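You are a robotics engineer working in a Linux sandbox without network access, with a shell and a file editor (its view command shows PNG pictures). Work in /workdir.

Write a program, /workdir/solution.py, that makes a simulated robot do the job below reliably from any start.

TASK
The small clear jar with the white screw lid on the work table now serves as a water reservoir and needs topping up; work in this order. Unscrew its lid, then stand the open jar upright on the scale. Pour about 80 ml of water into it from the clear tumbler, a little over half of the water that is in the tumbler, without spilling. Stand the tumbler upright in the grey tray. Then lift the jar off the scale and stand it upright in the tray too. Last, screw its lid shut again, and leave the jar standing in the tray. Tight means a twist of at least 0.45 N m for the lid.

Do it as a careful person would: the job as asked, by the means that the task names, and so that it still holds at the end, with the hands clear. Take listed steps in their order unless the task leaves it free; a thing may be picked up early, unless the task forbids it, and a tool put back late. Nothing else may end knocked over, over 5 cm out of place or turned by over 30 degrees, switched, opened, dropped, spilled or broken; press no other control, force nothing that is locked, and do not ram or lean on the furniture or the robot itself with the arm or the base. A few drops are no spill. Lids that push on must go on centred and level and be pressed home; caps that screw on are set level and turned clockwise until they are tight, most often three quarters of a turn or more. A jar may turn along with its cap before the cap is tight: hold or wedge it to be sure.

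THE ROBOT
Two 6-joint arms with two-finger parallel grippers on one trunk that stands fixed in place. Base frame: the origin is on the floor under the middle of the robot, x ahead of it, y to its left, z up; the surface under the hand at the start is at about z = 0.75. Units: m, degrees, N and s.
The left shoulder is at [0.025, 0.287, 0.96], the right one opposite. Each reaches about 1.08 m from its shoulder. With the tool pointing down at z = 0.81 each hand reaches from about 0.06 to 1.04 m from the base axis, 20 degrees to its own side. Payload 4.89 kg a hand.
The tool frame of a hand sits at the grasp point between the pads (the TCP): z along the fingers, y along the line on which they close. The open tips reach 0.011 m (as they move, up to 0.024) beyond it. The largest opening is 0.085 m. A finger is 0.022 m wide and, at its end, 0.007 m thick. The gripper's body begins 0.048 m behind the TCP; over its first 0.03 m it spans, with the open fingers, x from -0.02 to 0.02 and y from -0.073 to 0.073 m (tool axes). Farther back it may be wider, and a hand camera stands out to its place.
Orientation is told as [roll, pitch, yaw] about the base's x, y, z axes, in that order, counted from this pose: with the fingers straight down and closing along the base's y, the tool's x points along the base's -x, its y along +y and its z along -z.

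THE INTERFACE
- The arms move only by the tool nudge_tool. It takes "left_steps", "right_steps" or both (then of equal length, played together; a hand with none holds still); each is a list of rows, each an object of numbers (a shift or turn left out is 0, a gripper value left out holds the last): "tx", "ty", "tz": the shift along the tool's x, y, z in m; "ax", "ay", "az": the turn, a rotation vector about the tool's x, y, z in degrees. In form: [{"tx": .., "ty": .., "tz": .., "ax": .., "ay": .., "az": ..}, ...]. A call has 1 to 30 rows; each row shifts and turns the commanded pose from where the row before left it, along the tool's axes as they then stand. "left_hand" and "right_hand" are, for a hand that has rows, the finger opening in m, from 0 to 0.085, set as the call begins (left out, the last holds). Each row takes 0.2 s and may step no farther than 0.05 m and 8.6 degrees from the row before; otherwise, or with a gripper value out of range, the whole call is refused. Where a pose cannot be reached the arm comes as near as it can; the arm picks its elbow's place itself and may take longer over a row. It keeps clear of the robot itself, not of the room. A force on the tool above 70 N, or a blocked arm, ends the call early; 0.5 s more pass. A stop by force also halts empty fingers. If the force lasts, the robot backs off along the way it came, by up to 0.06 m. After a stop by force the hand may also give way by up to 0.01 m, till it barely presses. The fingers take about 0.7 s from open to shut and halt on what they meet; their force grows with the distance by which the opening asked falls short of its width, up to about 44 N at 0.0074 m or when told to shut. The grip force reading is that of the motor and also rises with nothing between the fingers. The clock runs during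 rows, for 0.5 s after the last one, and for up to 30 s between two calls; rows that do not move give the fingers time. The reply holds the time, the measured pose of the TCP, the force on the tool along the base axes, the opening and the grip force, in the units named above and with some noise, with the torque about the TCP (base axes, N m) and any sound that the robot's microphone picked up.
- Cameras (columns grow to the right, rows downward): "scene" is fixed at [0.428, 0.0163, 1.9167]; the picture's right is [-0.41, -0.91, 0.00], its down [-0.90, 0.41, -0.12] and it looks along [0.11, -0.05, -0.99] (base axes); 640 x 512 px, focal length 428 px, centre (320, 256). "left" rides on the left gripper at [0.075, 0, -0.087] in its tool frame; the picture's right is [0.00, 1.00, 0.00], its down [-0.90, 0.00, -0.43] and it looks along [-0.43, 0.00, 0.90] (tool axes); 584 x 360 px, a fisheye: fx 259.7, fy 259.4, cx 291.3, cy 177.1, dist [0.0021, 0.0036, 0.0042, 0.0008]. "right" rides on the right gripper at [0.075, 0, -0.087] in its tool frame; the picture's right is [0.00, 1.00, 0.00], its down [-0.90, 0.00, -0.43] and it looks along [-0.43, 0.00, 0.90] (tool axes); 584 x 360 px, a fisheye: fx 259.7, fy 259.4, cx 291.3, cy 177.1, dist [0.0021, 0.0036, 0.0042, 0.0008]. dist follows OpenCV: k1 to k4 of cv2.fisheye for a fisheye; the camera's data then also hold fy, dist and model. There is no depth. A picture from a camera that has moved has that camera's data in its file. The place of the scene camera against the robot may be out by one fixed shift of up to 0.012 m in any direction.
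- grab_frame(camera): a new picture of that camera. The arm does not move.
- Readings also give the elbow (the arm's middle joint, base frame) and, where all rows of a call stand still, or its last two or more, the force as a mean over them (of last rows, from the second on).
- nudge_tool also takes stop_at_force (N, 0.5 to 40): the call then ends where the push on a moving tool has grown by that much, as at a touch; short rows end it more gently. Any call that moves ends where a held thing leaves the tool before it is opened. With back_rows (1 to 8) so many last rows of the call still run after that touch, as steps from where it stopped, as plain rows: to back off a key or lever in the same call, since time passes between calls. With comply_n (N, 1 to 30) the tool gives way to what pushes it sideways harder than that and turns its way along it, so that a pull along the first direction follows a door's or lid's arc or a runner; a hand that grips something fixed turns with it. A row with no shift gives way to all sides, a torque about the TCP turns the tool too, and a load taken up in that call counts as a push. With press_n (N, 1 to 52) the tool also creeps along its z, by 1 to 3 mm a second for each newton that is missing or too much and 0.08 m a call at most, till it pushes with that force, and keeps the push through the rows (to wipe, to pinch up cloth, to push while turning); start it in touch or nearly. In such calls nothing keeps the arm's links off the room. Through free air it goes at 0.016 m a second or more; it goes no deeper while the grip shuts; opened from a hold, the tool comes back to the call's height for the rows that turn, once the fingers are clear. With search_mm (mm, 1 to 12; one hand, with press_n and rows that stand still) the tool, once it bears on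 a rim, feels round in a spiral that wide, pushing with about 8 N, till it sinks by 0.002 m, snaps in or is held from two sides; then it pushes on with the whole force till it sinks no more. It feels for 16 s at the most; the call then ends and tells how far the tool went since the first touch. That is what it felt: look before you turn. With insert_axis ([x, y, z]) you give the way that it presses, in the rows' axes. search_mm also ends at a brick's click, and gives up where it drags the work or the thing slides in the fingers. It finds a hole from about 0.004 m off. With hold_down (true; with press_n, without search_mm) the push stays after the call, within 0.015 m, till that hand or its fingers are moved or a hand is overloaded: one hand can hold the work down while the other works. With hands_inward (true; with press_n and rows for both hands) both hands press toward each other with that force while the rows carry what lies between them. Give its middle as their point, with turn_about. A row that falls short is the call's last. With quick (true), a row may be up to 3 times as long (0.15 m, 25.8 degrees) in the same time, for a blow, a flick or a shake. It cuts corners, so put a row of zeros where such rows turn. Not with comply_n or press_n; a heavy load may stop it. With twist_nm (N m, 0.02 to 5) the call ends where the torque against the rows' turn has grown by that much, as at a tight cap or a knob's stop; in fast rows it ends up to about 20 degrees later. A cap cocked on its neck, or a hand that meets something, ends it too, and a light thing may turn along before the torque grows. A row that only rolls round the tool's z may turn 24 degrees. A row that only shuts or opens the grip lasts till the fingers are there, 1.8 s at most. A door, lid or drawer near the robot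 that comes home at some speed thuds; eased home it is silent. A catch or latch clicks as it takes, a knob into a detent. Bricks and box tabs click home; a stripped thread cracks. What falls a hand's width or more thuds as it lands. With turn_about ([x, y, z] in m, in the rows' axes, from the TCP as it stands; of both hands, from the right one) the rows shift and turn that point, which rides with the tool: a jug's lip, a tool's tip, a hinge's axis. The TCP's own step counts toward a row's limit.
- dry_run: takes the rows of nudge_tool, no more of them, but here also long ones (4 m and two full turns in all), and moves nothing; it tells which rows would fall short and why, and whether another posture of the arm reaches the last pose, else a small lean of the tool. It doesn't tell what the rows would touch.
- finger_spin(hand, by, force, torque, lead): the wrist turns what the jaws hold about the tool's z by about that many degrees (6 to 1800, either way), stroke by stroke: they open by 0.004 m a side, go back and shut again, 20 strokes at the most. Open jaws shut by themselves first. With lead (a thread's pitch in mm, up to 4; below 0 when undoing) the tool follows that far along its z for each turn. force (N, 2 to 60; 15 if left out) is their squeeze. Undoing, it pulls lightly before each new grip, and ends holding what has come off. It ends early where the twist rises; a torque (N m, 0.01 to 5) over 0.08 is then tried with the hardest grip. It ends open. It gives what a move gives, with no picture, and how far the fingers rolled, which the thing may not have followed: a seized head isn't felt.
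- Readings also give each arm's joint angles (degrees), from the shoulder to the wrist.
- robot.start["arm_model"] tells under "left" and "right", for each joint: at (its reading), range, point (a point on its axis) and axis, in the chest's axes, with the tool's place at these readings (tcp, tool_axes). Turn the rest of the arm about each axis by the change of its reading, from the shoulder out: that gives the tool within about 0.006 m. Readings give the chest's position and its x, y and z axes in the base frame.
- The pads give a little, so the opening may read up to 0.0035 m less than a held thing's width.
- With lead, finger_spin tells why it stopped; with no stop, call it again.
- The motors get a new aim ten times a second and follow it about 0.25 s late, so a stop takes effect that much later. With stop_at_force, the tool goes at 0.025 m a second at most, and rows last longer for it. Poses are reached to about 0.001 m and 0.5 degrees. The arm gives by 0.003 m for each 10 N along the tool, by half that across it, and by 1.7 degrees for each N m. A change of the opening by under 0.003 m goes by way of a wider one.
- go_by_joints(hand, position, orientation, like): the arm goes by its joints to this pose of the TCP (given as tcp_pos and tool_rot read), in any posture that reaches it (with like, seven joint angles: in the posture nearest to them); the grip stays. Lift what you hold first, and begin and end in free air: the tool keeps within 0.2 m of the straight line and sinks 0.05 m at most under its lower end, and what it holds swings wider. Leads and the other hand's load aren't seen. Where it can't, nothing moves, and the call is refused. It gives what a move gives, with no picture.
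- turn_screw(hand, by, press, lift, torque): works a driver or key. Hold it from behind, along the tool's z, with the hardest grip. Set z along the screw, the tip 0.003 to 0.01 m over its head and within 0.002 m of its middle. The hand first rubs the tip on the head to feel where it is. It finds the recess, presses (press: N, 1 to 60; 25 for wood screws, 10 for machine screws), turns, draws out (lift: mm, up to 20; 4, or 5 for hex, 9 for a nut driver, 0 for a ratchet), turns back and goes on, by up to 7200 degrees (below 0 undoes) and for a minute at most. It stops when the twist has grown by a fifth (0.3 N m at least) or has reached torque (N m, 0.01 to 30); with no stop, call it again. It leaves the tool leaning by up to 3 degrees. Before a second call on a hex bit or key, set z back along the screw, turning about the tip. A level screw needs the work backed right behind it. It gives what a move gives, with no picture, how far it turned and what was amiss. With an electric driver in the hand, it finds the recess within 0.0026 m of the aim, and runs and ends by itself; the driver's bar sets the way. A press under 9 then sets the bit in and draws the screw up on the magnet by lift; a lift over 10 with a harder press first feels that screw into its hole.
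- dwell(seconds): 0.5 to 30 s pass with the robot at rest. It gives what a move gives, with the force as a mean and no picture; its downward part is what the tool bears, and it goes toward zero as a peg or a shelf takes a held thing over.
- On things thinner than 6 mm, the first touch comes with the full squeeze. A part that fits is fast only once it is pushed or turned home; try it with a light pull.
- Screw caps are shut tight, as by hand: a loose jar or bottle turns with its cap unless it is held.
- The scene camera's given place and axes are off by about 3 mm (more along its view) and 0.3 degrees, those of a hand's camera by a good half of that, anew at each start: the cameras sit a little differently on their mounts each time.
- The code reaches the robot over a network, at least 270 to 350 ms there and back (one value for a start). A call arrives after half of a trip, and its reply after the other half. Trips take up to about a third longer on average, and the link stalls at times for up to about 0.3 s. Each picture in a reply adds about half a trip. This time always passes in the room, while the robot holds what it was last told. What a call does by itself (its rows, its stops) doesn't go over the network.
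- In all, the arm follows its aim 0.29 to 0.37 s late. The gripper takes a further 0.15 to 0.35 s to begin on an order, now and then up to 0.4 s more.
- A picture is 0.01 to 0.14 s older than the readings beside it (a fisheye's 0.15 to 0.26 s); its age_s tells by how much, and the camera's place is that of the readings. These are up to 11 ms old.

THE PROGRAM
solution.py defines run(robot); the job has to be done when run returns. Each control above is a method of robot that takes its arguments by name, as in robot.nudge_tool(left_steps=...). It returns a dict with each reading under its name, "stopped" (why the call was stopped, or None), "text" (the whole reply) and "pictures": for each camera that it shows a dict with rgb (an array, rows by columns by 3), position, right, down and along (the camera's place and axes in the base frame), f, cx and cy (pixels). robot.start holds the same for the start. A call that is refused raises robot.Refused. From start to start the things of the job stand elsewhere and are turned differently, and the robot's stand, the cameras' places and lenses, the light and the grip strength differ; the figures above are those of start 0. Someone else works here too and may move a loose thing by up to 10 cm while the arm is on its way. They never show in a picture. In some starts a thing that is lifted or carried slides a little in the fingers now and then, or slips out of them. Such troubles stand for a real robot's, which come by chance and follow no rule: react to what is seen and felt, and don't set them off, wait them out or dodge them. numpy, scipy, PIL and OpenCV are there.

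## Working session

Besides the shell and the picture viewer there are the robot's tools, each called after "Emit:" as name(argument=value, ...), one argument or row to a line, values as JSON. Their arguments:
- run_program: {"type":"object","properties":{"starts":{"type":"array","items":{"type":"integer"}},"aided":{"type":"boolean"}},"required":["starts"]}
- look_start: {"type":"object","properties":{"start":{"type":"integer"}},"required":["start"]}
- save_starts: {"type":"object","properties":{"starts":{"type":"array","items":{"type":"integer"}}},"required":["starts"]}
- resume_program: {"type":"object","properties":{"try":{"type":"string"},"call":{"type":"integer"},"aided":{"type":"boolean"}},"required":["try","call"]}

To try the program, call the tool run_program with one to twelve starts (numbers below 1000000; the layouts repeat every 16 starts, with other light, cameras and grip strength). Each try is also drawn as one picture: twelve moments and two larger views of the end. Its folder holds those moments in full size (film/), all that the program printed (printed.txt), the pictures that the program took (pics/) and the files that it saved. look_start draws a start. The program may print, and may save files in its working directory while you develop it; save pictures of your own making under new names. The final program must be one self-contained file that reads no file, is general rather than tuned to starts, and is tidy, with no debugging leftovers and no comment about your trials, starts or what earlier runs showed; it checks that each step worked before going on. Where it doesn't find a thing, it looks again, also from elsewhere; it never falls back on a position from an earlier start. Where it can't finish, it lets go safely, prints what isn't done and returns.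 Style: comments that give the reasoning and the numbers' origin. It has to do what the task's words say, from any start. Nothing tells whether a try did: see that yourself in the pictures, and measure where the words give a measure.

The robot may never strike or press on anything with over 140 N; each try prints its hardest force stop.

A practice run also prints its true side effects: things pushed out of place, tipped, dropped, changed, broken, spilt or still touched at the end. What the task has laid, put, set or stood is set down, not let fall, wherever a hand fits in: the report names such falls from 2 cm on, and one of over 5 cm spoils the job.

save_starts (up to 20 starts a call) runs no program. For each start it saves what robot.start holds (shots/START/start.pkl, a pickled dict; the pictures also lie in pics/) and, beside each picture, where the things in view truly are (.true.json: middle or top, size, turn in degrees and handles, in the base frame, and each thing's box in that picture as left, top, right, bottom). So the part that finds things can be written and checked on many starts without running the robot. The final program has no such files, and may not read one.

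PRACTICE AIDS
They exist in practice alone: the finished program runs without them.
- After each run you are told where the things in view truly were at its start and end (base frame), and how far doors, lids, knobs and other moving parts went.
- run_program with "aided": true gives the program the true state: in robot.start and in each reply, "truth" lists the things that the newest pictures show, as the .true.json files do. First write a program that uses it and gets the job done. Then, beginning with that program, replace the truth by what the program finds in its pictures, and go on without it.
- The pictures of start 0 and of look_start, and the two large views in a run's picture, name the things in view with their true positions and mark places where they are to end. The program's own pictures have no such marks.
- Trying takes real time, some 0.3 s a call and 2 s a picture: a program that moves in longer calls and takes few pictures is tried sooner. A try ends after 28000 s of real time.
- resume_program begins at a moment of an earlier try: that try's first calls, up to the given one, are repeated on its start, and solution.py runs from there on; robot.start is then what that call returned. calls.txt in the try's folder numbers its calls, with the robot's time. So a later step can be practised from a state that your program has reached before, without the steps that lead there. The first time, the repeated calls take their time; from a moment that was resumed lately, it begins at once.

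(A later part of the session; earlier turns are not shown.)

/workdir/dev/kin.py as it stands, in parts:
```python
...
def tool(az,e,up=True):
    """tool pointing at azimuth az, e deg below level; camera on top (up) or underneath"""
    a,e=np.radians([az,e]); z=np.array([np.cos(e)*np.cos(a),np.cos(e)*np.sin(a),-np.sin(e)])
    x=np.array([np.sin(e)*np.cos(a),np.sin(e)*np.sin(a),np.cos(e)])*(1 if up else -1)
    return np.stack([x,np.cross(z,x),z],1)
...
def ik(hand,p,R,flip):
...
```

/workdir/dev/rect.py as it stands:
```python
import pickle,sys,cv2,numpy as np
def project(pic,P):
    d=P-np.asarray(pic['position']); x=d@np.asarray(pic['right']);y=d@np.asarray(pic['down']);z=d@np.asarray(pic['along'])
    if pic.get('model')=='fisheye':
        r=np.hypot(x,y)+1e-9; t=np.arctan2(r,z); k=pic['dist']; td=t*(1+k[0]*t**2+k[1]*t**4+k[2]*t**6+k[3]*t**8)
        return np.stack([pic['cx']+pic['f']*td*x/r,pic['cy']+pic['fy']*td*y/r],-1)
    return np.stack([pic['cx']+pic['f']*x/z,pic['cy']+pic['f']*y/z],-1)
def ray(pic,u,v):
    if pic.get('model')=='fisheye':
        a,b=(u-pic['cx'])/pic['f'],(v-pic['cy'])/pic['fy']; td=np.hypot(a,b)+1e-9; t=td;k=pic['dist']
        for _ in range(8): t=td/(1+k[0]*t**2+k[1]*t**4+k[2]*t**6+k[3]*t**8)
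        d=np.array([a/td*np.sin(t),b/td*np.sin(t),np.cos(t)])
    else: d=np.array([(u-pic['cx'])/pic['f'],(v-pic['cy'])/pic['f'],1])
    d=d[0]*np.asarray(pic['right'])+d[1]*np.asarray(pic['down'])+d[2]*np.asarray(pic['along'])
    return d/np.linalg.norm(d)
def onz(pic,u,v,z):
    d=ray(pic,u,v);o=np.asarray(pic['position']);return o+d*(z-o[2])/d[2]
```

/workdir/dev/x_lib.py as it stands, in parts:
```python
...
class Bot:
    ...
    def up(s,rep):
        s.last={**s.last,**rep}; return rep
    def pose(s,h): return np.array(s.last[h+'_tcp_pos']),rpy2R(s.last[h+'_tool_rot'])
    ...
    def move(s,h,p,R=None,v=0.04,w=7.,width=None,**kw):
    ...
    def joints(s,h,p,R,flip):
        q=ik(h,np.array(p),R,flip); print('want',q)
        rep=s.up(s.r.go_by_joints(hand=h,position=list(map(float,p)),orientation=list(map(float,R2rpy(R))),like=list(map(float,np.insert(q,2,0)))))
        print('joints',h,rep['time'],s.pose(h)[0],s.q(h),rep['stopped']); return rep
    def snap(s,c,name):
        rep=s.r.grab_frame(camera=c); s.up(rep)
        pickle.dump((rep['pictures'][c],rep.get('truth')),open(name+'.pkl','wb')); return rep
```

View /workdir/dev/a.png

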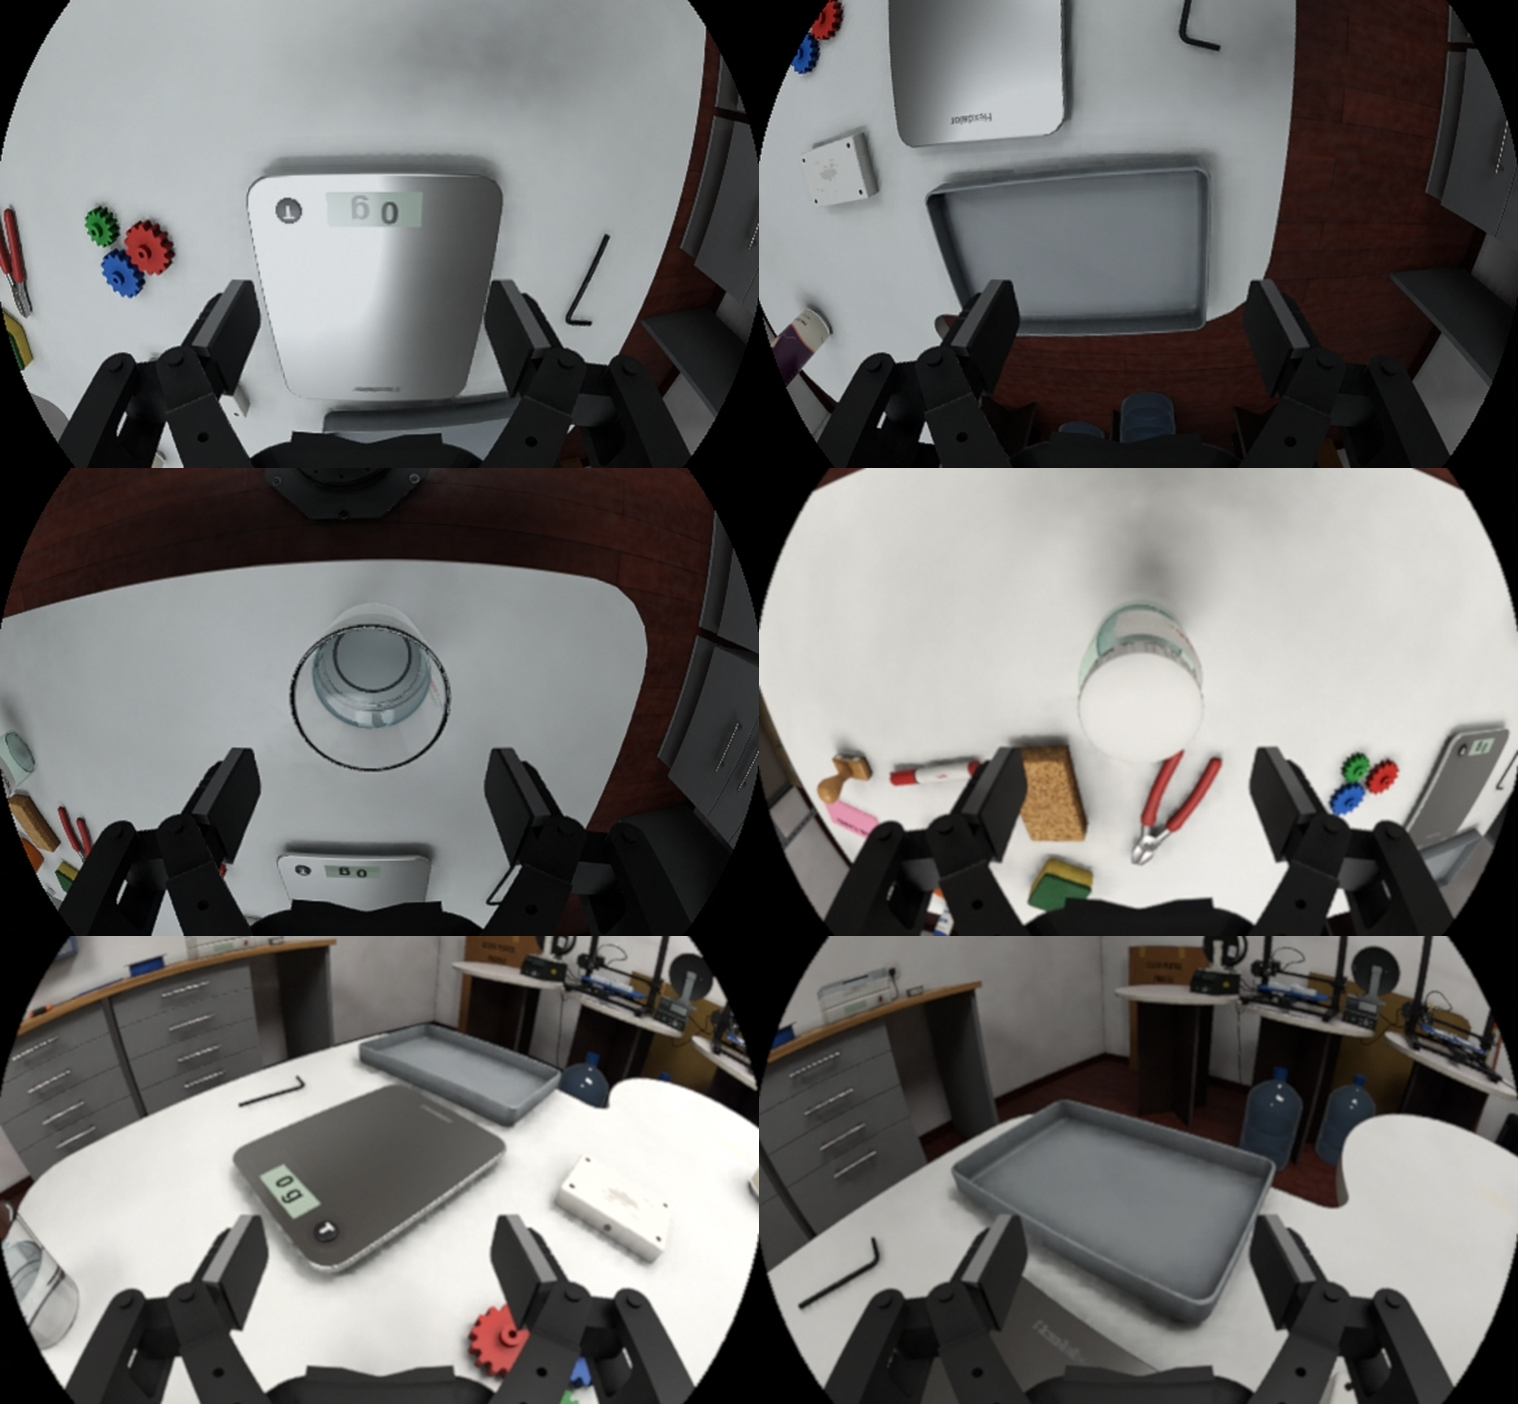

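View /workdir/dev/b.png

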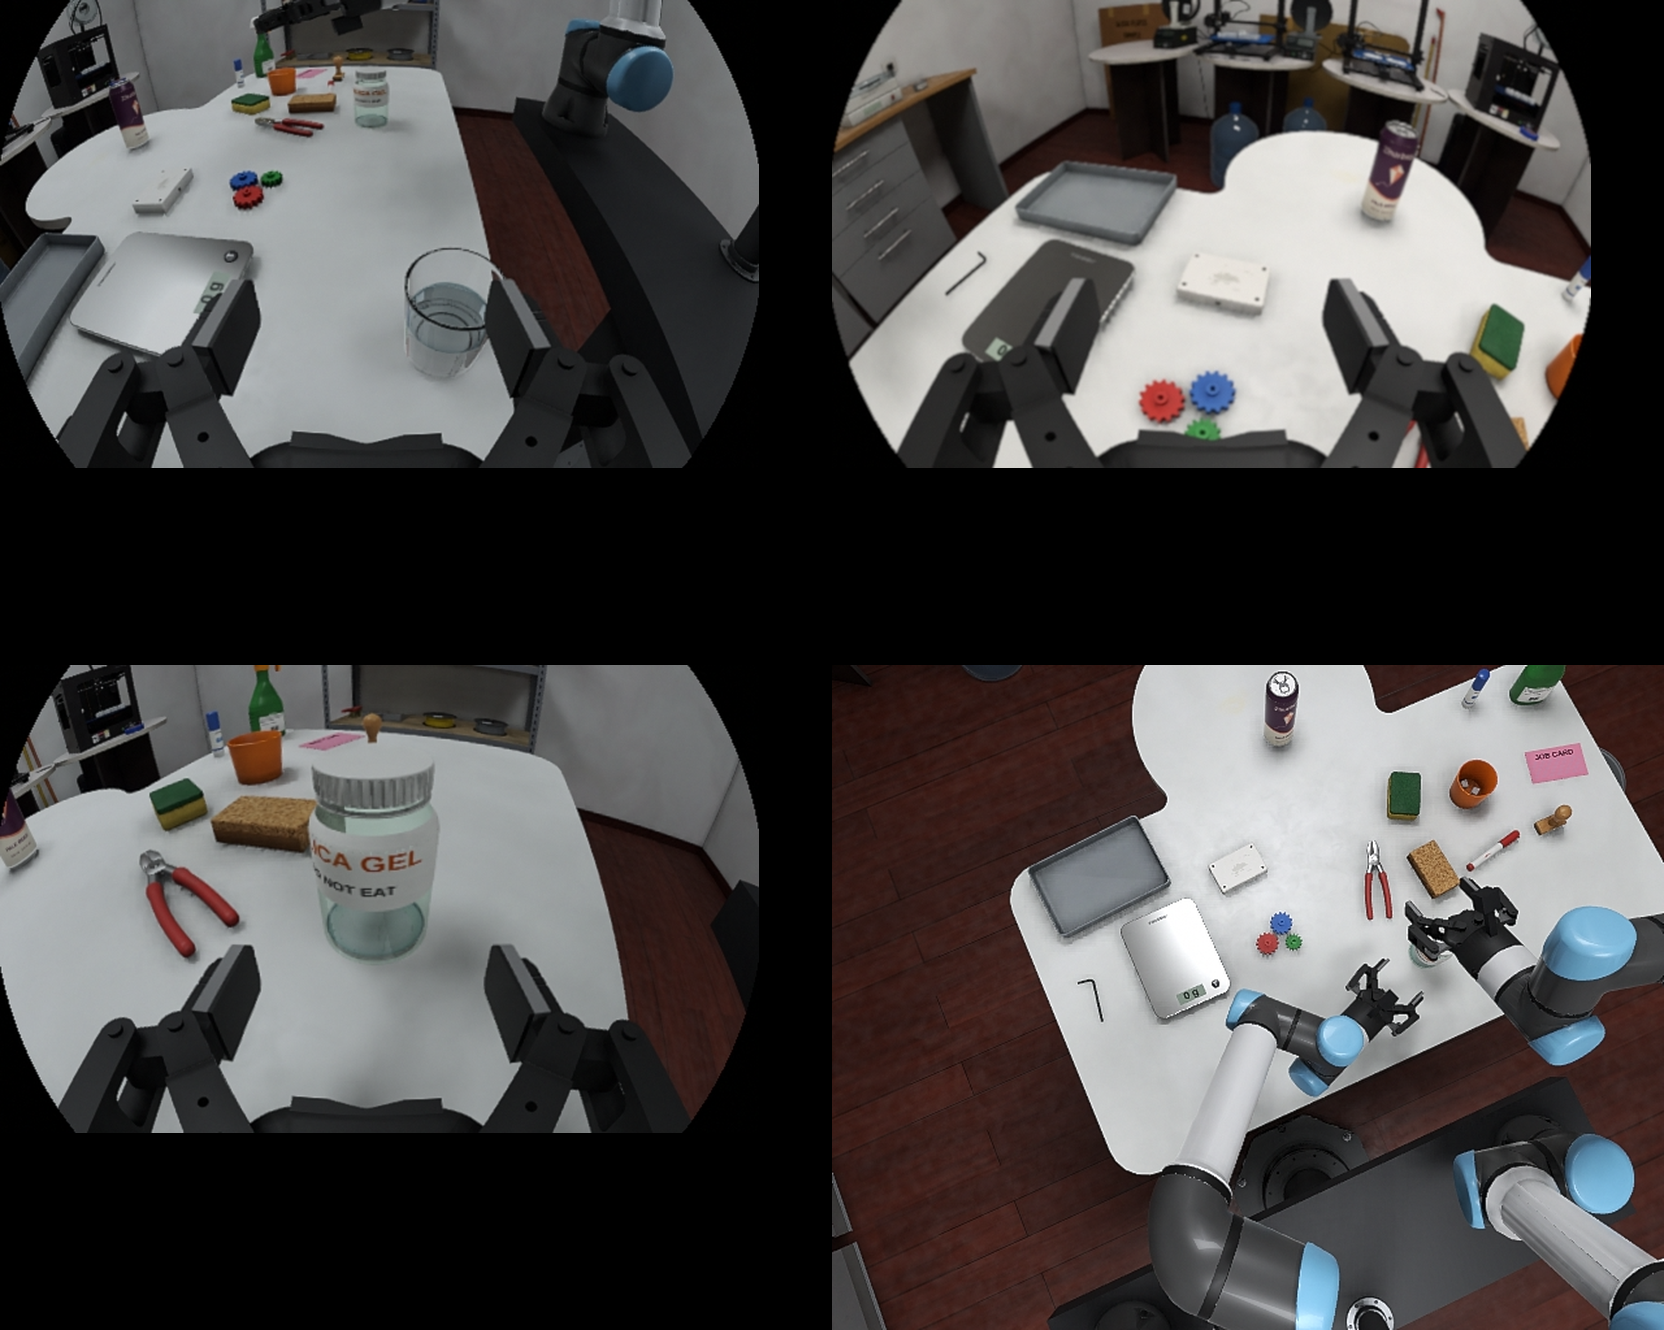

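```bash
cd /workdir; cat > dev/prof.py <<'E'
import sys;sys.path.insert(0,'dev')
from rect import *
d='runs/002_start0/'
def draw(name,c,circles,crop,sc=4):
    pic,_=pickle.load(open(d+name+'.pkl','rb'))
    x0,y0,x1,y1=crop
    im=cv2.resize(pic['rgb'][y0:y1,x0:x1,::-1],None,fx=sc,fy=sc,interpolation=cv2.INTER_CUBIC)
    a=np.linspace(0,2*np.pi,48,endpoint=False)
    for r,z in circles:
        P=np.stack([c[0]+r*np.cos(a),c[1]+r*np.sin(a),z+0*a],1)
        for u,v in project(pic,P): cv2.circle(im,(int((u-x0)*sc),int((v-y0)*sc)),1,(0,0,255),-1)
    return im
A=draw('jar_side',(0.506,-0.427),[(0.0305,0.871),(0.0305,0.856),(0.036,0.84),(0.036,0.753)],(210,50,370,240))
B=draw('tum_top',(0.385,0.084),[(0.04,0.842),(0.033,0.75),(0.033,0.80)],(205,70,365,260))
C=draw('tum_side',(0.385,0.084),[(0.04,0.842),(0.033,0.75),(0.033,0.80)],(280,180,407,307),6)[:760,:760]
cv2.imwrite('dev/a.png',np.hstack([A,B,C]))
pic,_=pickle.load(open(d+'tray_side.pkl','rb'))
for z in (0.77,0.775,0.78):
    print(z,[onz(pic,(u-759)/1.3,(v-936)/1.3,z).round(3)[:2] for u,v in [(950,1165),(1063,1099),(1277,1162),(1207,1302)]])
E
python3 dev/prof.py
```

```text
0.77 [array([0.855, 0.28 ]), array([1.03 , 0.289]), array([1.047, 0.015]), array([0.872, 0.006])]
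0.775 [array([0.852, 0.271]), array([1.022, 0.28 ]), array([1.039, 0.014]), array([0.869, 0.005])]
0.78 [array([0.85 , 0.263]), array([1.015, 0.271]), array([1.031, 0.013]), array([0.866, 0.005])]
```

View /workdir/dev/a.png

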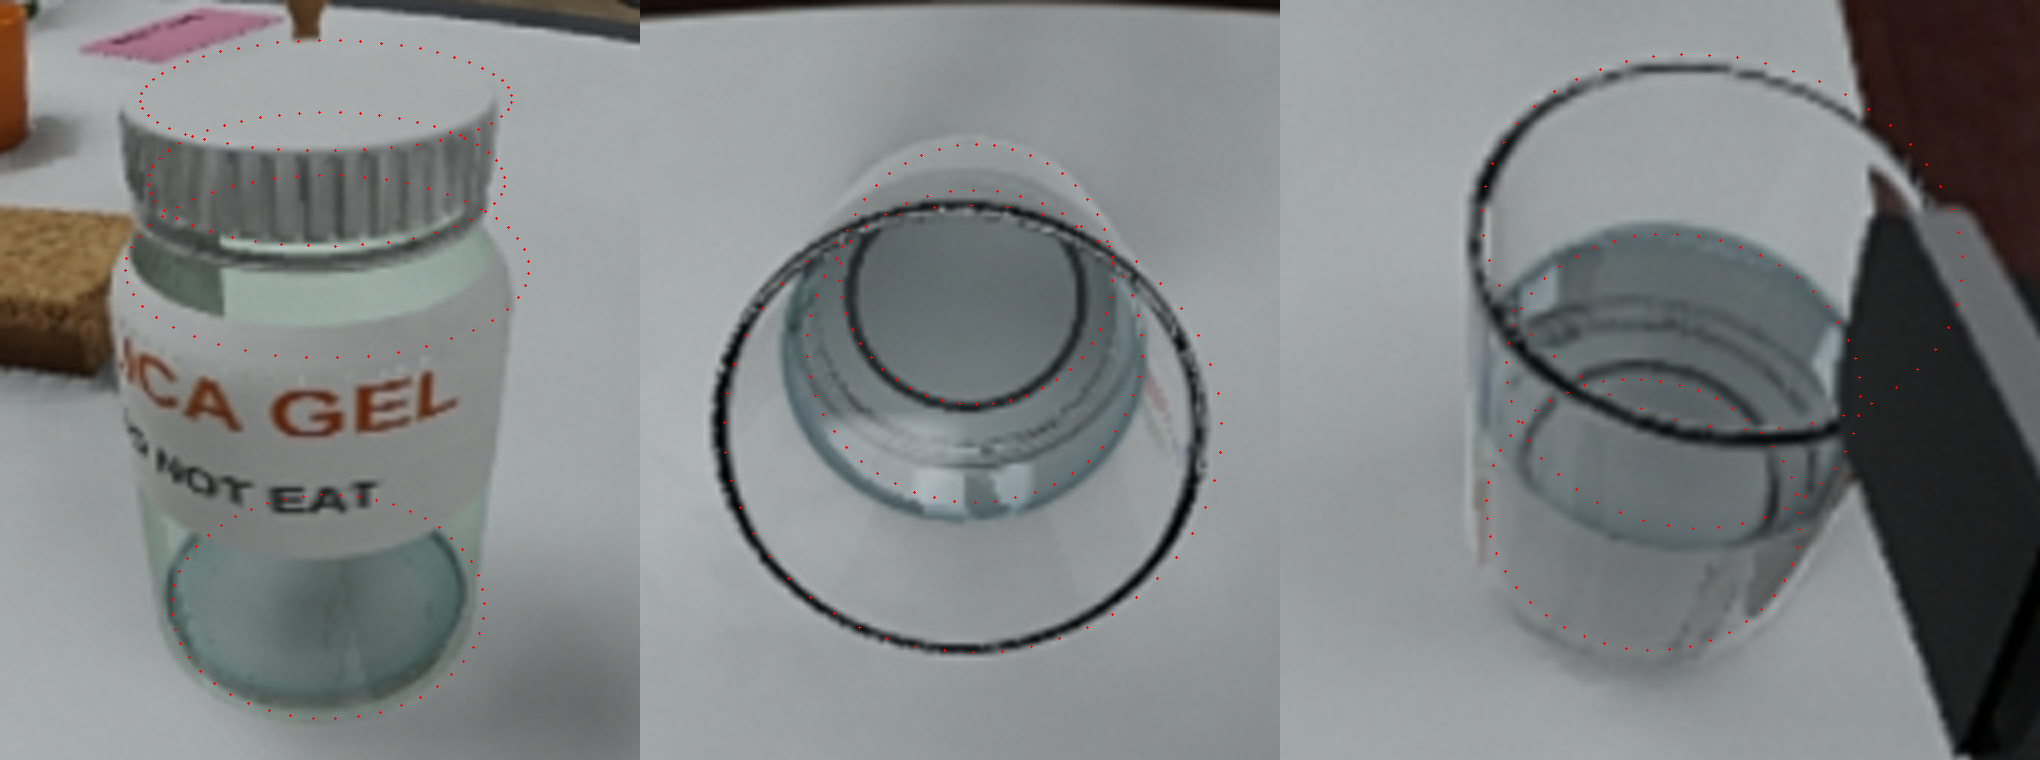

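```bash
cd /workdir; sed -i '/^for i in range(16)/,$d' dev/study.py; cat > dev/study2.py <<'E'
import sys;sys.path.insert(0,'dev')
from study import *
for j in ([0.97,0.014],[0.972,0.04],[0.954,0.10]):
  j=np.array(j)
  for e,azr,zr in ((6,30,0.797),(8,38,0.797)):
    qr=ik('right',np.r_[j,zr],tool(azr,e),True); print(j,e,azr,None if qr is None else qr.round())
    if qr is None: continue
    Br=body('right',qr,0.072)
    for tau in (15,25,35,45):
        s=''
        for az in range(-90,61,10):
            q=ik('left',np.r_[j,0.882],tool(az,90-tau,False),False)
            s+='   --   ' if not ok(q) else '%3d/%3d '%(q[2],1000*gap(body('left',q,0.075),Br))
        print(' ',tau,s)
print('     '+''.join('%6d  '%a for a in range(-90,61,10)))
E
python3 dev/study2.py
```

```text
[0.97  0.014] 6 30 [ 14.  74.  40.  17. -74.  -2.]
  15    --      --      --      --      --      --      --      --      --      --      --      --      --      --      --      --   
  25    --      --      --      --    16/ 11  21/ 10  23/ 11  23/ 16  21/ 21  16/ 28    --      --      --      --      --      --   
  35    --      --    19/ 15  29/ 14  35/  9  38/  6  40/  6  39/ 10  38/ 15  34/ 19  28/  7  18/ -1    --      --      --      --   
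  45    --    16/ 18  31/ 15  39/ 14  44/  7  47/  3  48/  2  48/  3  46/  4  43/  9  37/  0  28/-10  13/-15    --      --      --   
[0.97  0.014] 8 38 [ 12.  76.  34.  11. -64.  -4.]
  15    --      --      --      --      --      --      --      --      --      --      --      --      --      --      --      --   
  25    --      --      --      --    16/  9  21/  6  23/  6  23/  8  21/ 13  16/ 19    --      --      --      --      --      --   
  35    --      --    19/ 14  29/ 12  35/  9  38/  4  40/  2  39/  3  38/  6  34/ 11  28/ 16  18/  4    --      --      --      --   
  45    --    16/ 18  31/ 14  39/ 12  44/  9  47/  2  48/ -1  48/ -2  46/  0  43/  1  37/  6  28/ -1  13/-11    --      --      --   
[0.972 0.04 ] 6 30 [ 16.  77.  34.  14. -76.  -2.]
  15    --      --      --      --      --      --      --      --      --      --      --      --      --      --      --      --   
  25    --      --      --    13/ 14  22/ 11  26/ 10  28/ 11  28/ 16  27/ 21  23/ 28  17/ 18    --      --      --      --      --   
  35    --      --    23/ 15  32/ 14  38/  9  41/  6  43/  6  43/ 10  41/ 15  38/ 19  33/  7  26/ -1  11/ -4    --      --      --   
  45    --    20/ 18  34/ 15  41/ 14  46/  7  50/  3  51/  2  51/  3  50/  4  46/  9  41/  0  34/-10  23/-15    --      --      --   
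[0.972 0.04 ] 8 38 [ 14.  79.  28.   8. -66.  -4.]
  15    --      --      --      --      --      --      --      --      --      --      --      --      --      --      --      --   
  25    --      --      --    13/ 12  22/  9  26/  6  28/  6  28/  8  27/ 13  23/ 19  17/ 24    --      --      --      --      --   
  35    --      --    23/ 14  32/ 12  38/  9  41/  4  43/  2  43/  3  41/  6  38/ 11  33/ 16  26/  4  11/ -3    --      --      --   
  45    --    20/ 18  34/ 14  41/ 12  46/  9  50/  2  51/ -1  51/ -2  50/  0  46/  1  41/  6  34/ -1  23/-11    --      --      --   
[0.954 0.1  ] 6 30 [ 21.  80.  27.  11. -81.  -1.]
  15    --      --     9/ 16  18/ 14  23/ 12  26/ 13  28/ 16  29/ 21  28/ 28  26/ 35  23/ 32  18/ 27  10/ 25    --      --      --   
  25    --    20/ 18  30/ 15  36/ 14  40/ 11  43/ 10  45/ 11  45/ 16  45/ 21  43/ 28  40/ 18  36/ 12  29/  9  20/ 12    --      --   
  35  14/ 22  31/ 18  40/ 15  46/ 14  51/  9  54/  6  56/  6  56/ 10  55/ 15  53/ 19  50/  7  45/ -1  39/ -4  30/ -1  15/  7    --   
  45  22/ 22  38/ 18  47/ 15  53/ 14  58/  7  61/  3  62/  2  63/  3  62/  4  60/  9  56/  0  51/-10  44/-15  35/-10  22/ -3    --   
[0.954 0.1  ] 8 38 [ 18.  81.  22.   5. -70.  -3.]
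  15    --      --     9/ 15  18/ 12  23/  9  26/  8  28/  9  29/ 13  28/ 19  26/ 25  23/ 33  18/ 28  10/ 23    --      --      --   
  25    --    20/ 19  30/ 15  36/ 12  40/  9  43/  6  45/  6  45/  8  45/ 13  43/ 19  40/ 24  36/ 15  29/  9  20/  7    --      --   
  35  14/ 24  31/ 18  40/ 14  46/ 12  51/  9  54/  4  56/  2  56/  3  55/  6  53/ 11  50/ 16  45/  4  39/ -3  30/ -5  15/  0    --   
  45  22/ 23  38/ 18  47/ 14  53/ 12  58/  9  61/  2  62/ -1  63/ -2  62/  0  60/  1  56/  6  51/ -1  44/-11  35/-13  22/ -8    --   
        -90     -80     -70     -60     -50     -40     -30     -20     -10       0      10      20      30      40      50      60  
```

```bash
cd /workdir; cat > dev/x2.py <<'E'
def run(robot):
    b=Bot(robot)
    b.move('left',[0.5,0.4,1.15])
    b.joints('right',[0.62,-0.15,1.05],tool(20,15),True)
    b.move('right',[0.65,-0.1,1.0],tool(0,0))
    b.joints('left',[0.56,0.1,1.02],tool(-75,10),True)
    b.move('left',[0.58,0.03,0.99],tool(-90,-15)); b.snap('left','g_side')
    b.up(robot.nudge_tool(right_steps=[{}]*6,right_hand=0.061)); b.snap('left','g_side61')
    b.move('left',[0.6,0.3,1.1],tool(-45,15))
    b.joints('left',[0.6,0.3,1.2],tool(0,90,False),False)
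    b.move('left',[0.62,-0.1,1.17]); b.snap('left','g_top61')
    b.up(robot.nudge_tool(right_steps=[{}]*6,right_hand=0.085)); b.snap('left','g_top')
    b.move('left',[0.6,0.3,1.2])
    b.up(robot.nudge_tool(right_steps=[{}]*6,left_steps=[{}]*6,right_hand=0.072,left_hand=0.072))
    # clearance probe in free air: right as if holding the jar
    J=np.array([0.75,0.0,0.95])
    for e in (6,10):
        b.move('right',J,tool(30,e))
        for tau in (0,25,35):
            out=[]
            for az in range(-90,41,10):
                p0,Ra=b.pose('left'); Rb=tool(az,90-tau,False)
                rows=b.rows(p0,Ra,J+[0,0,0.2],Rb,v=1,w=200)+b.rows(J+[0,0,0.2],Rb,J+[0,0,0.10],Rb,v=1)+b.rows(J+[0,0,0.10],Rb,J+[0,0,0.045],Rb,v=0.0025)
                rep=robot.dry_run(left_steps=rows)
                out.append(rep['text'][:150])
            print(e,tau)
            for az,o in zip(range(-90,41,10),out): print('   ',az,o)
E
cat dev/kin.py | sed '/^if __name__/,$d' > solution.py; cat dev/x_lib.py dev/x2.py >> solution.py
```

```text
(no output)
```

Emit:
run_program(
  starts=[0],
  aided=true,
)

```text
start 0: the program ran to its end; ended at 70 s after 102 calls; force stops 0; side effects: none; picture: runs/003_start0/film.png
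truly, at the start (base frame, m): silica gel jar middle [0.506, -0.427, 0.809], turned 172.0 degrees; kitchen scale pan top [0.728, 0.06, 0.768], turned -90.0 degrees; tumbler middle [0.385, 0.084, 0.796], turned 74.0 degrees; print tray top [0.937, 0.137, 0.753], turned -86.0 degrees; lid middle [0.506, -0.427, 0.864], turned 172.0 degrees; kitchen scale tare button middle [0.624, 0.005, 0.769], slid to -0.0 (shut 0.0, open 0.002); kitchen scale middle [0.71, 0.06, 0.759], turned -90.0 degrees; hex key middle [0.7, 0.26, 0.752], turned -10.0 degrees; pliers middle [0.688, -0.407, 0.758], turned -20.0 degrees; sanding block middle [0.66, -0.52, 0.765], turned 5.0 degrees; printed gear middle [0.64, -0.182, 0.759], turned -56.0 degrees
truly, at the end (base frame, m): silica gel jar middle [0.506, -0.427, 0.809], turned 172.0 degrees; kitchen scale pan top [0.728, 0.06, 0.768], turned -90.0 degrees; tumbler middle [0.385, 0.084, 0.796], turned 74.0 degrees; print tray top [0.937, 0.137, 0.753], turned -86.0 degrees; kitchen scale middle [0.71, 0.06, 0.759], turned -90.0 degrees; kitchen scale tare button middle [0.624, 0.005, 0.769], slid to -0.0 (shut 0.0, open 0.002); printed block middle [0.835, -0.14, 0.761], turned -86.0 degrees; printed gear middle [0.66, -0.13, 0.759], turned -90.0 degrees; printed gear middle [0.688, -0.175, 0.759], turned -73.0 degrees; printed gear middle [0.64, -0.182, 0.759], turned -56.0 degrees; hex key middle [0.7, 0.26, 0.752], turned -10.0 degrees
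truly, parts that move: kitchen scale tare button slides from 0 (shut) to 2 (open) mm: -0 at the start, -0 to -0 on the way, -0 at the end
ow is in reach
    -30 every row is in reach
    -20 every row is in reach
    -10 every row is in reach
    0 every row is in reach
    10 every row is in reach
    20 every row is in reach
    30 every row is in reach
    40 every row is in reach
6 25
    -90 every row is in reach
    -80 every row is in reach
    -70 every row is in reach
    -60 every row is in reach
    -50 every row is in reach
    -40 every row is in reach
    -30 every row is in reach
    -20 every row is in reach
    -10 every row is in reach
    0 every row is in reach
    10 every row is in reach
    20 every row is in reach
    30 every row is in reach
    40 every row is in reach
6 35
    -90 every row is in reach
    -80 every row is in reach
    -70 every row is in reach
    -60 every row is in reach
    -50 every row is in reach
    -40 every row is in reach
    -30 every row is in reach
    -20 every row is in reach
    -10 every row is in reach
    0 every row is in reach
    10 every row is in reach
    20 every row is in reach
    30 every row is in reach
    40 every row is in reach
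move right t 55.5 err [ 0.0003 -0.0005 -0.0004] 0.3 q [ 18.1  35.2  88.5  23.5 -78.   -2.1] F [0.3, 0.2, 0.7] T [-0.01, 0.01, -0.01] w 0.0723 0.0 None []
10 0
    -90 every row is in reach
    -80 every row is in reach
    -70 every row is in reach
    -60 every row is in reach
    -50 every row is in reach
    -40 every row is in reach
    -30 every row is in reach
    -20 every row is in reach
    -10 every row is in reach
    0 every row is in reach
    10 every row is in reach
    20 every row is in reach
    30 every row is in reach
    40 every row is in reach
10 25
    -90 every row is in reach
    -80 every row is in reach
    -70 every row is in reach
    -60 every row is in reach
    -50 every row is in reach
    -40 every row is in reach
    -30 every row is in reach
    -20 every row is in reach
    -10 every row is in reach
    0 every row is in reach
    10 every row is in reach
    20 every row is in reach
    30 every row is in reach
    40 every row is in reach
10 35
    -90 every row is in reach
    -80 every row is in reach
    -70 every row is in reach
    -60 every row is in reach
    -50 every row is in reach
    -40 every row is in reach
    -30 every row is in reach
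    -20 every row is in reach
    -10 every row is in reach
    0 every row is in reach
    10 every row is in reach
    20 every row is in reach
    30 every row is in reach
    40 every row is in reach
```

```bash
cd /workdir; grep -v "every row" runs/003_start0/printed.txt | cut -c1-200; cat > dev/grid.py <<'E'
import sys;sys.path.insert(0,'dev')
from rect import *
d='runs/003_start0/'
out=[]
for name,ax in (('g_side',2),('g_side61',2),('g_top',1),('g_top61',1)):
    pic,_=pickle.load(open(d+name+'.pkl','rb'))
    # plane through right tool axis; 3 px per mm
    zz,xx=np.meshgrid(np.arange(-0.2,0.04,1/3000),np.arange(0.11,-0.09,-1/3000))
    P=np.zeros(zz.shape+(3,))+[0.65,-0.1,1.0]; P[...,0]+=zz; P[...,ax]+=xx
    uv=project(pic,P).astype(np.float32)
    im=cv2.remap(pic['rgb'][...,::-1],uv[...,0]-0.5,uv[...,1]-0.5,cv2.INTER_CUBIC)
    im=(255*(im/255.)**0.5).astype(np.uint8).copy()
    for k in range(0,720,60): cv2.line(im,(k,0),(k,600),(0,0,255) if k==600 else (0,200,0),1)
    for k in range(30,600,60): cv2.line(im,(0,k),(720,k),(0,0,255) if k==330 else (0,200,0),1)
    out.append(im[:600,:720])
cv2.imwrite('dev/a.png',np.vstack([np.hstack(out[:2]),np.hstack(out[2:])]))
E
python3 dev/grid.py
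```

```text
move left t 2.3 err [-0.0014  0.0003  0.0006] 0.22 q [-15.3 -10.   98.   88.   89.8 -15.3] F [-1.1, 0.4, 0.5] T [0.02, -0.02, 0.01] w 0.0852 0.1 None []
want [  9.0736102    5.54535209 110.79062876  11.07184359 -79.4502615
  -2.86036675]
joints right 6.8 [ 0.6198 -0.1504  1.0498] [  9.    5.5 111.   11.3 -79.4  -2.9] None
move right t 8.6 err [-0.0001  0.0002  0.0007] 0.32 q [  26.1   21.4  109.    40.1 -116.     0.3] F [-0.5, 0.2, -0.3] T [0.02, -0.02, -0.02] w 0.0849 0.1 None []
want [ -5.84935506  24.37848775  99.42871912 -14.14522441 -13.52334646
 -47.15016065]
joints left 11.9 [0.5599 0.0999 1.0202] [ -5.9  24.3  99.5 -13.9 -13.5 -46.9] None
move left t 14.3 err [-0.001  -0.0006  0.0007] 0.51 q [  2.5  36.9 117.3 144.2 -14.8  79.7] F [0.0, 0.0, -0.4] T [0.02, -0.01, -0.03] w 0.0852 0.0 None []
move left t 21.0 err [ 0.001   0.0023 -0.0022] 0.29 q [-27.9   7.9 104.1 -20.5 -22.5 -39.9] F [-0.2, -0.3, 0.4] T [-0.02, 0.0, -0.02] w 0.0852 0.0 None []
want [-1.48991867  6.66076831 74.55429197 81.21506028 90.         -1.48991867]
joints left 24.4 [0.6003 0.3    1.1999] [-1.6  6.8 74.4 81.  89.8 -1.6] None
move left t 27.6 err [-0.0003 -0.0009 -0.0003] 0.41 q [32.9 42.3 27.1 69.3 90.1 32.9] F [1.3, 0.0, -0.6] T [0.05, -0.03, -0.01] w 0.0852 0.1 None []
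move left t 34.7 err [-0.0006 -0.0001  0.0008] 0.2 q [-1.5  6.7 74.4 81.  89.9 -1.5] F [0.2, -0.2, 0.1] T [-0.02, 0.0, -0.02] w 0.0852 0.0 None []
move right t 39.4 err [ 0.0001 -0.0002  0.    ] 0.34 q [ 18.3  35.3  91.   30.2 -78.7  -1.4] F [0.0, 0.2, -0.2] T [-0.02, -0.01, 0.0] w 0.0723 0.0 None []
6 0
6 25
6 35
move right t 55.5 err [ 0.0003 -0.0005 -0.0004] 0.3 q [ 18.1  35.2  88.5  23.5 -78.   -2.1] F [0.3, 0.2, 0.7] T [-0.01, 0.01, -0.01] w 0.0723 0.0 None []
10 0
10 25
10 35
```

View /workdir/dev/a.png

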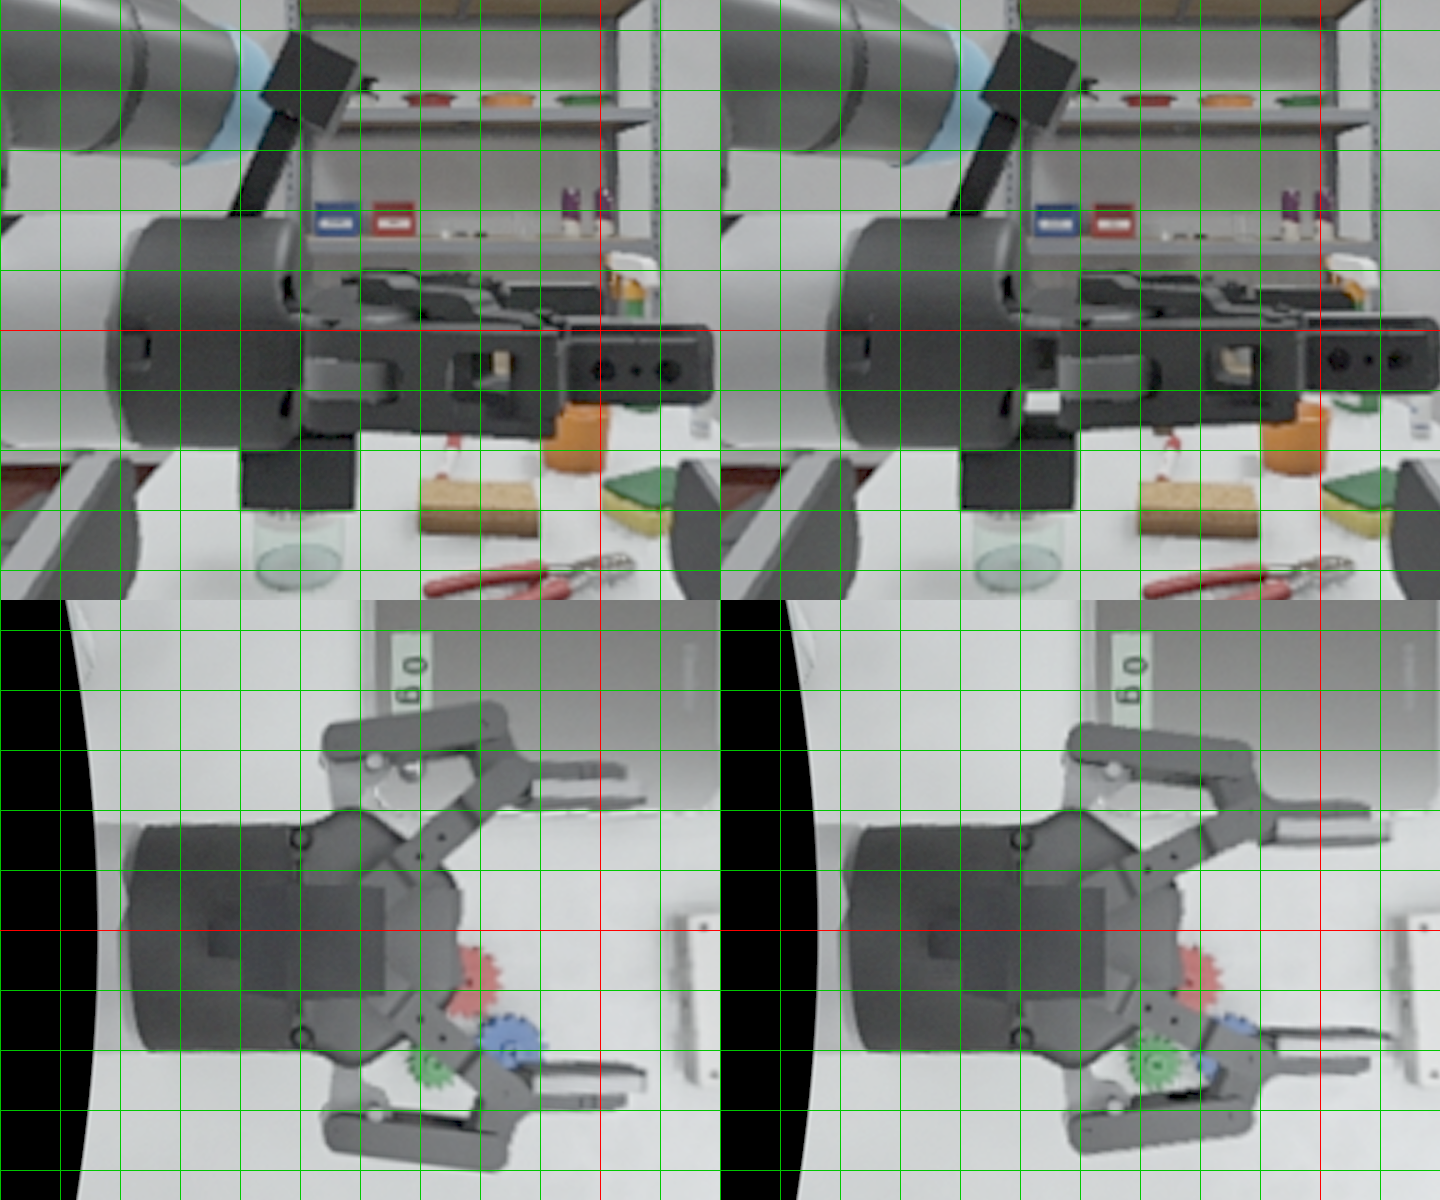

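```bash
cd /workdir; cat > dev/x3.py <<'E'
def run(robot):
    b=Bot(robot)
    b.move('left',[0.5,0.4,1.15])
    b.joints('right',[0.62,-0.15,1.05],tool(20,15),True)
    b.move('right',[0.56,-0.08,0.95],tool(20,3))
    b.move('right',[0.56,-0.08,0.82],tool(20,3))
    rep=b.move('right',[0.56,-0.08,0.79],v=0.001,stop_at_force=3); print(rep['text'])
    b.move('right',[0.56,-0.08,0.83],tool(20,15))
    b.move('right',[0.56,-0.08,0.80],tool(20,15))
    rep=b.move('right',[0.56,-0.08,0.77],v=0.001,stop_at_force=3)
    b.move('right',[0.56,-0.08,0.9],tool(20,3))
    for k in range(3):
        print(b.up(robot.dwell(seconds=1))['text'].split('\n')[9:13])
    for k in range(4):
        b.move('right',[0.56,-0.08,0.9],tool(20,3))
    for k in range(4):
        r=b.up(robot.dwell(seconds=3)); print(r['right_contact_force'],r['right_ft_torque'],r['right_tcp_pos'])
    for w in (0.072,0.061,0.04,0.0):
        r=b.up(robot.nudge_tool(right_steps=[{}],right_hand=w)); print(w,r['time'],r['right_width'],r['right_grip_force']); b.snap('right','w%d'%(w*1000))
E
cat dev/kin.py | sed '/^if __name__/,$d' > solution.py; cat dev/x_lib.py dev/x3.py >> solution.py
```

```text
(no output)
```

Emit:
run_program(
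  starts=[0],
  aided=true,
)

```text
start 0: the program ran to its end; ended at 61 s after 28 calls; force stops 0; side effects: none; picture: runs/004_start0/film.png
truly, at the start (base frame, m): silica gel jar middle [0.506, -0.427, 0.809], turned 172.0 degrees; kitchen scale pan top [0.728, 0.06, 0.768], turned -90.0 degrees; tumbler middle [0.385, 0.084, 0.796], turned 74.0 degrees; print tray top [0.937, 0.137, 0.753], turned -86.0 degrees; lid middle [0.506, -0.427, 0.864], turned 172.0 degrees; kitchen scale tare button middle [0.624, 0.005, 0.769], slid to -0.0 (shut 0.0, open 0.002); kitchen scale middle [0.71, 0.06, 0.759], turned -90.0 degrees; hex key middle [0.7, 0.26, 0.752], turned -10.0 degrees; pliers middle [0.688, -0.407, 0.758], turned -20.0 degrees; sanding block middle [0.66, -0.52, 0.765], turned 5.0 degrees; printed gear middle [0.64, -0.182, 0.759], turned -56.0 degrees
truly, at the end (base frame, m): silica gel jar middle [0.506, -0.427, 0.809], turned 172.0 degrees; kitchen scale pan top [0.728, 0.06, 0.768], turned -90.0 degrees; tumbler middle [0.385, 0.084, 0.796], turned 74.0 degrees; print tray top [0.937, 0.137, 0.753], turned -86.0 degrees; kitchen scale tare button middle [0.624, 0.005, 0.769], slid to -0.0 (shut 0.0, open 0.002); printed gear middle [0.66, -0.13, 0.759], turned -90.0 degrees; printed gear middle [0.64, -0.182, 0.759], turned -56.0 degrees; printed gear middle [0.688, -0.175, 0.759], turned -73.0 degrees; kitchen scale middle [0.71, 0.06, 0.759], turned -90.0 degrees; printed block middle [0.835, -0.14, 0.761], turned -86.0 degrees; lid middle [0.506, -0.427, 0.864], turned 172.0 degrees; pliers middle [0.688, -0.407, 0.758], turned -20.0 degrees; hex key middle [0.7, 0.26, 0.752], turned -10.0 degrees
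truly, parts that move: kitchen scale tare button slides from 0 (shut) to 2 (open) mm: -0 at the start, -0 to -0 on the way, -0 at the end
0.0002, -0.0, 0.96]
chest axes: [[1.0, 0.0, 0.0], [0.0, 1.0, 0.0], [0.0, 0.0, 1.0]]
stopped in row 22 (right hand): the force on the tool changed by as much as was asked; the commanded pose now lies on the row's line, as far along as the tool got
move right t 17.2 err [-0.0012  0.0006 -0.0001] 0.08 q [ 22.5  28.  124.   47.  -92.5   0.6] F [-0.4, -0.3, -0.3] T [-0.04, -0.01, 0.0] w 0.0849 0.0 None []
move right t 18.4 err [-0.0004 -0.0006 -0.0006] 0.08 q [ 22.3  32.5 124.2  51.7 -92.3   0.5] F [-0.6, -0.3, -0.4] T [0.0, 0.0, 0.01] w 0.0849 0.0 None []
move right t 24.3 err [0.0018 0.     0.0093] 0.2 q [ 22.2  35.6 123.7  54.1 -92.2   0.5] F [0.8, 0.0, 1.5] T [-0.02, 0.08, 0.0] w 0.0849 0.0 stopped in row 25 (right hand): the force on the tool changed by as much as was asked; the commanded pose now lies on the row's line, as far along as the tool got []
move right t 26.1 err [-0.0002 -0.0006 -0.0009] 0.4 q [ 2.230e+01  2.260e+01  1.282e+02  5.820e+01 -9.230e+01  1.000e-01] F [0.3, -0.6, 1.0] T [0.02, 0.01, -0.01] w 0.0849 0.1 None []
['left_elbow: [-0.007, 0.3924, 1.3787]', 'right_tcp_pos: [0.5598, -0.0806, 0.8988]', 'right_tool_rot: [-1.0, 87.5, -161.0]', 'right_contact_force: [-0.8, 1.4, 0.2]']
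['left_elbow: [-0.007, 0.3924, 1.3787]', 'right_tcp_pos: [0.5598, -0.0806, 0.8988]', 'right_tool_rot: [-1.0, 87.5, -161.0]', 'right_contact_force: [0.8, 0.5, -0.1]']
['left_elbow: [-0.007, 0.3924, 1.3787]', 'right_tcp_pos: [0.5598, -0.0806, 0.8988]', 'right_tool_rot: [-1.1, 87.5, -161.0]', 'right_contact_force: [0.2, 0.3, 0.7]']
move right t 32.8 err [-0.0001 -0.0006 -0.0003] 0.2 q [ 22.3  22.2 128.   57.  -92.3   0.2] F [-0.1, -0.5, -0.4] T [-0.02, 0.01, 0.0] w 0.0849 0.1 None []
move right t 34.2 err [-0.0006  0.0009 -0.0003] 0.3 q [ 22.5  22.3 127.9  56.9 -92.5   0.2] F [0.5, -0.7, 0.1] T [0.01, -0.02, 0.01] w 0.0849 0.1 None []
move right t 35.4 err [-0.0002 -0.0006  0.0006] 0.34 q [ 22.3  22.2 128.1  57.4 -92.3  -0.2] F [0.4, 0.4, -0.2] T [-0.01, -0.01, -0.02] w 0.0849 0.0 None []
move right t 36.6 err [0.0004 0.0003 0.0008] 0.5 q [ 22.4  22.5 128.1  58.  -92.4   0.2] F [-0.1, -0.4, -0.1] T [0.0, -0.01, 0.02] w 0.0849 0.0 None []
[-0.3, -0.2, -0.2] [-0.02, 0.01, -0.01] [0.5603, -0.0797, 0.9008]
[0.4, -0.1, -0.3] [0.0, 0.0, 0.02] [0.5603, -0.0797, 0.9008]
[0.0, -0.4, 0.1] [-0.01, -0.01, -0.01] [0.5603, -0.0797, 0.9008]
[-0.2, -0.4, 1.3] [0.04, 0.0, 0.0] [0.5603, -0.0797, 0.9008]
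0.072 53.6 0.0721 0.0
0.061 55.7 0.0611 0.1
0.04 57.8 0.0397 0.1
0.0 60.2 0.0 33.1
```

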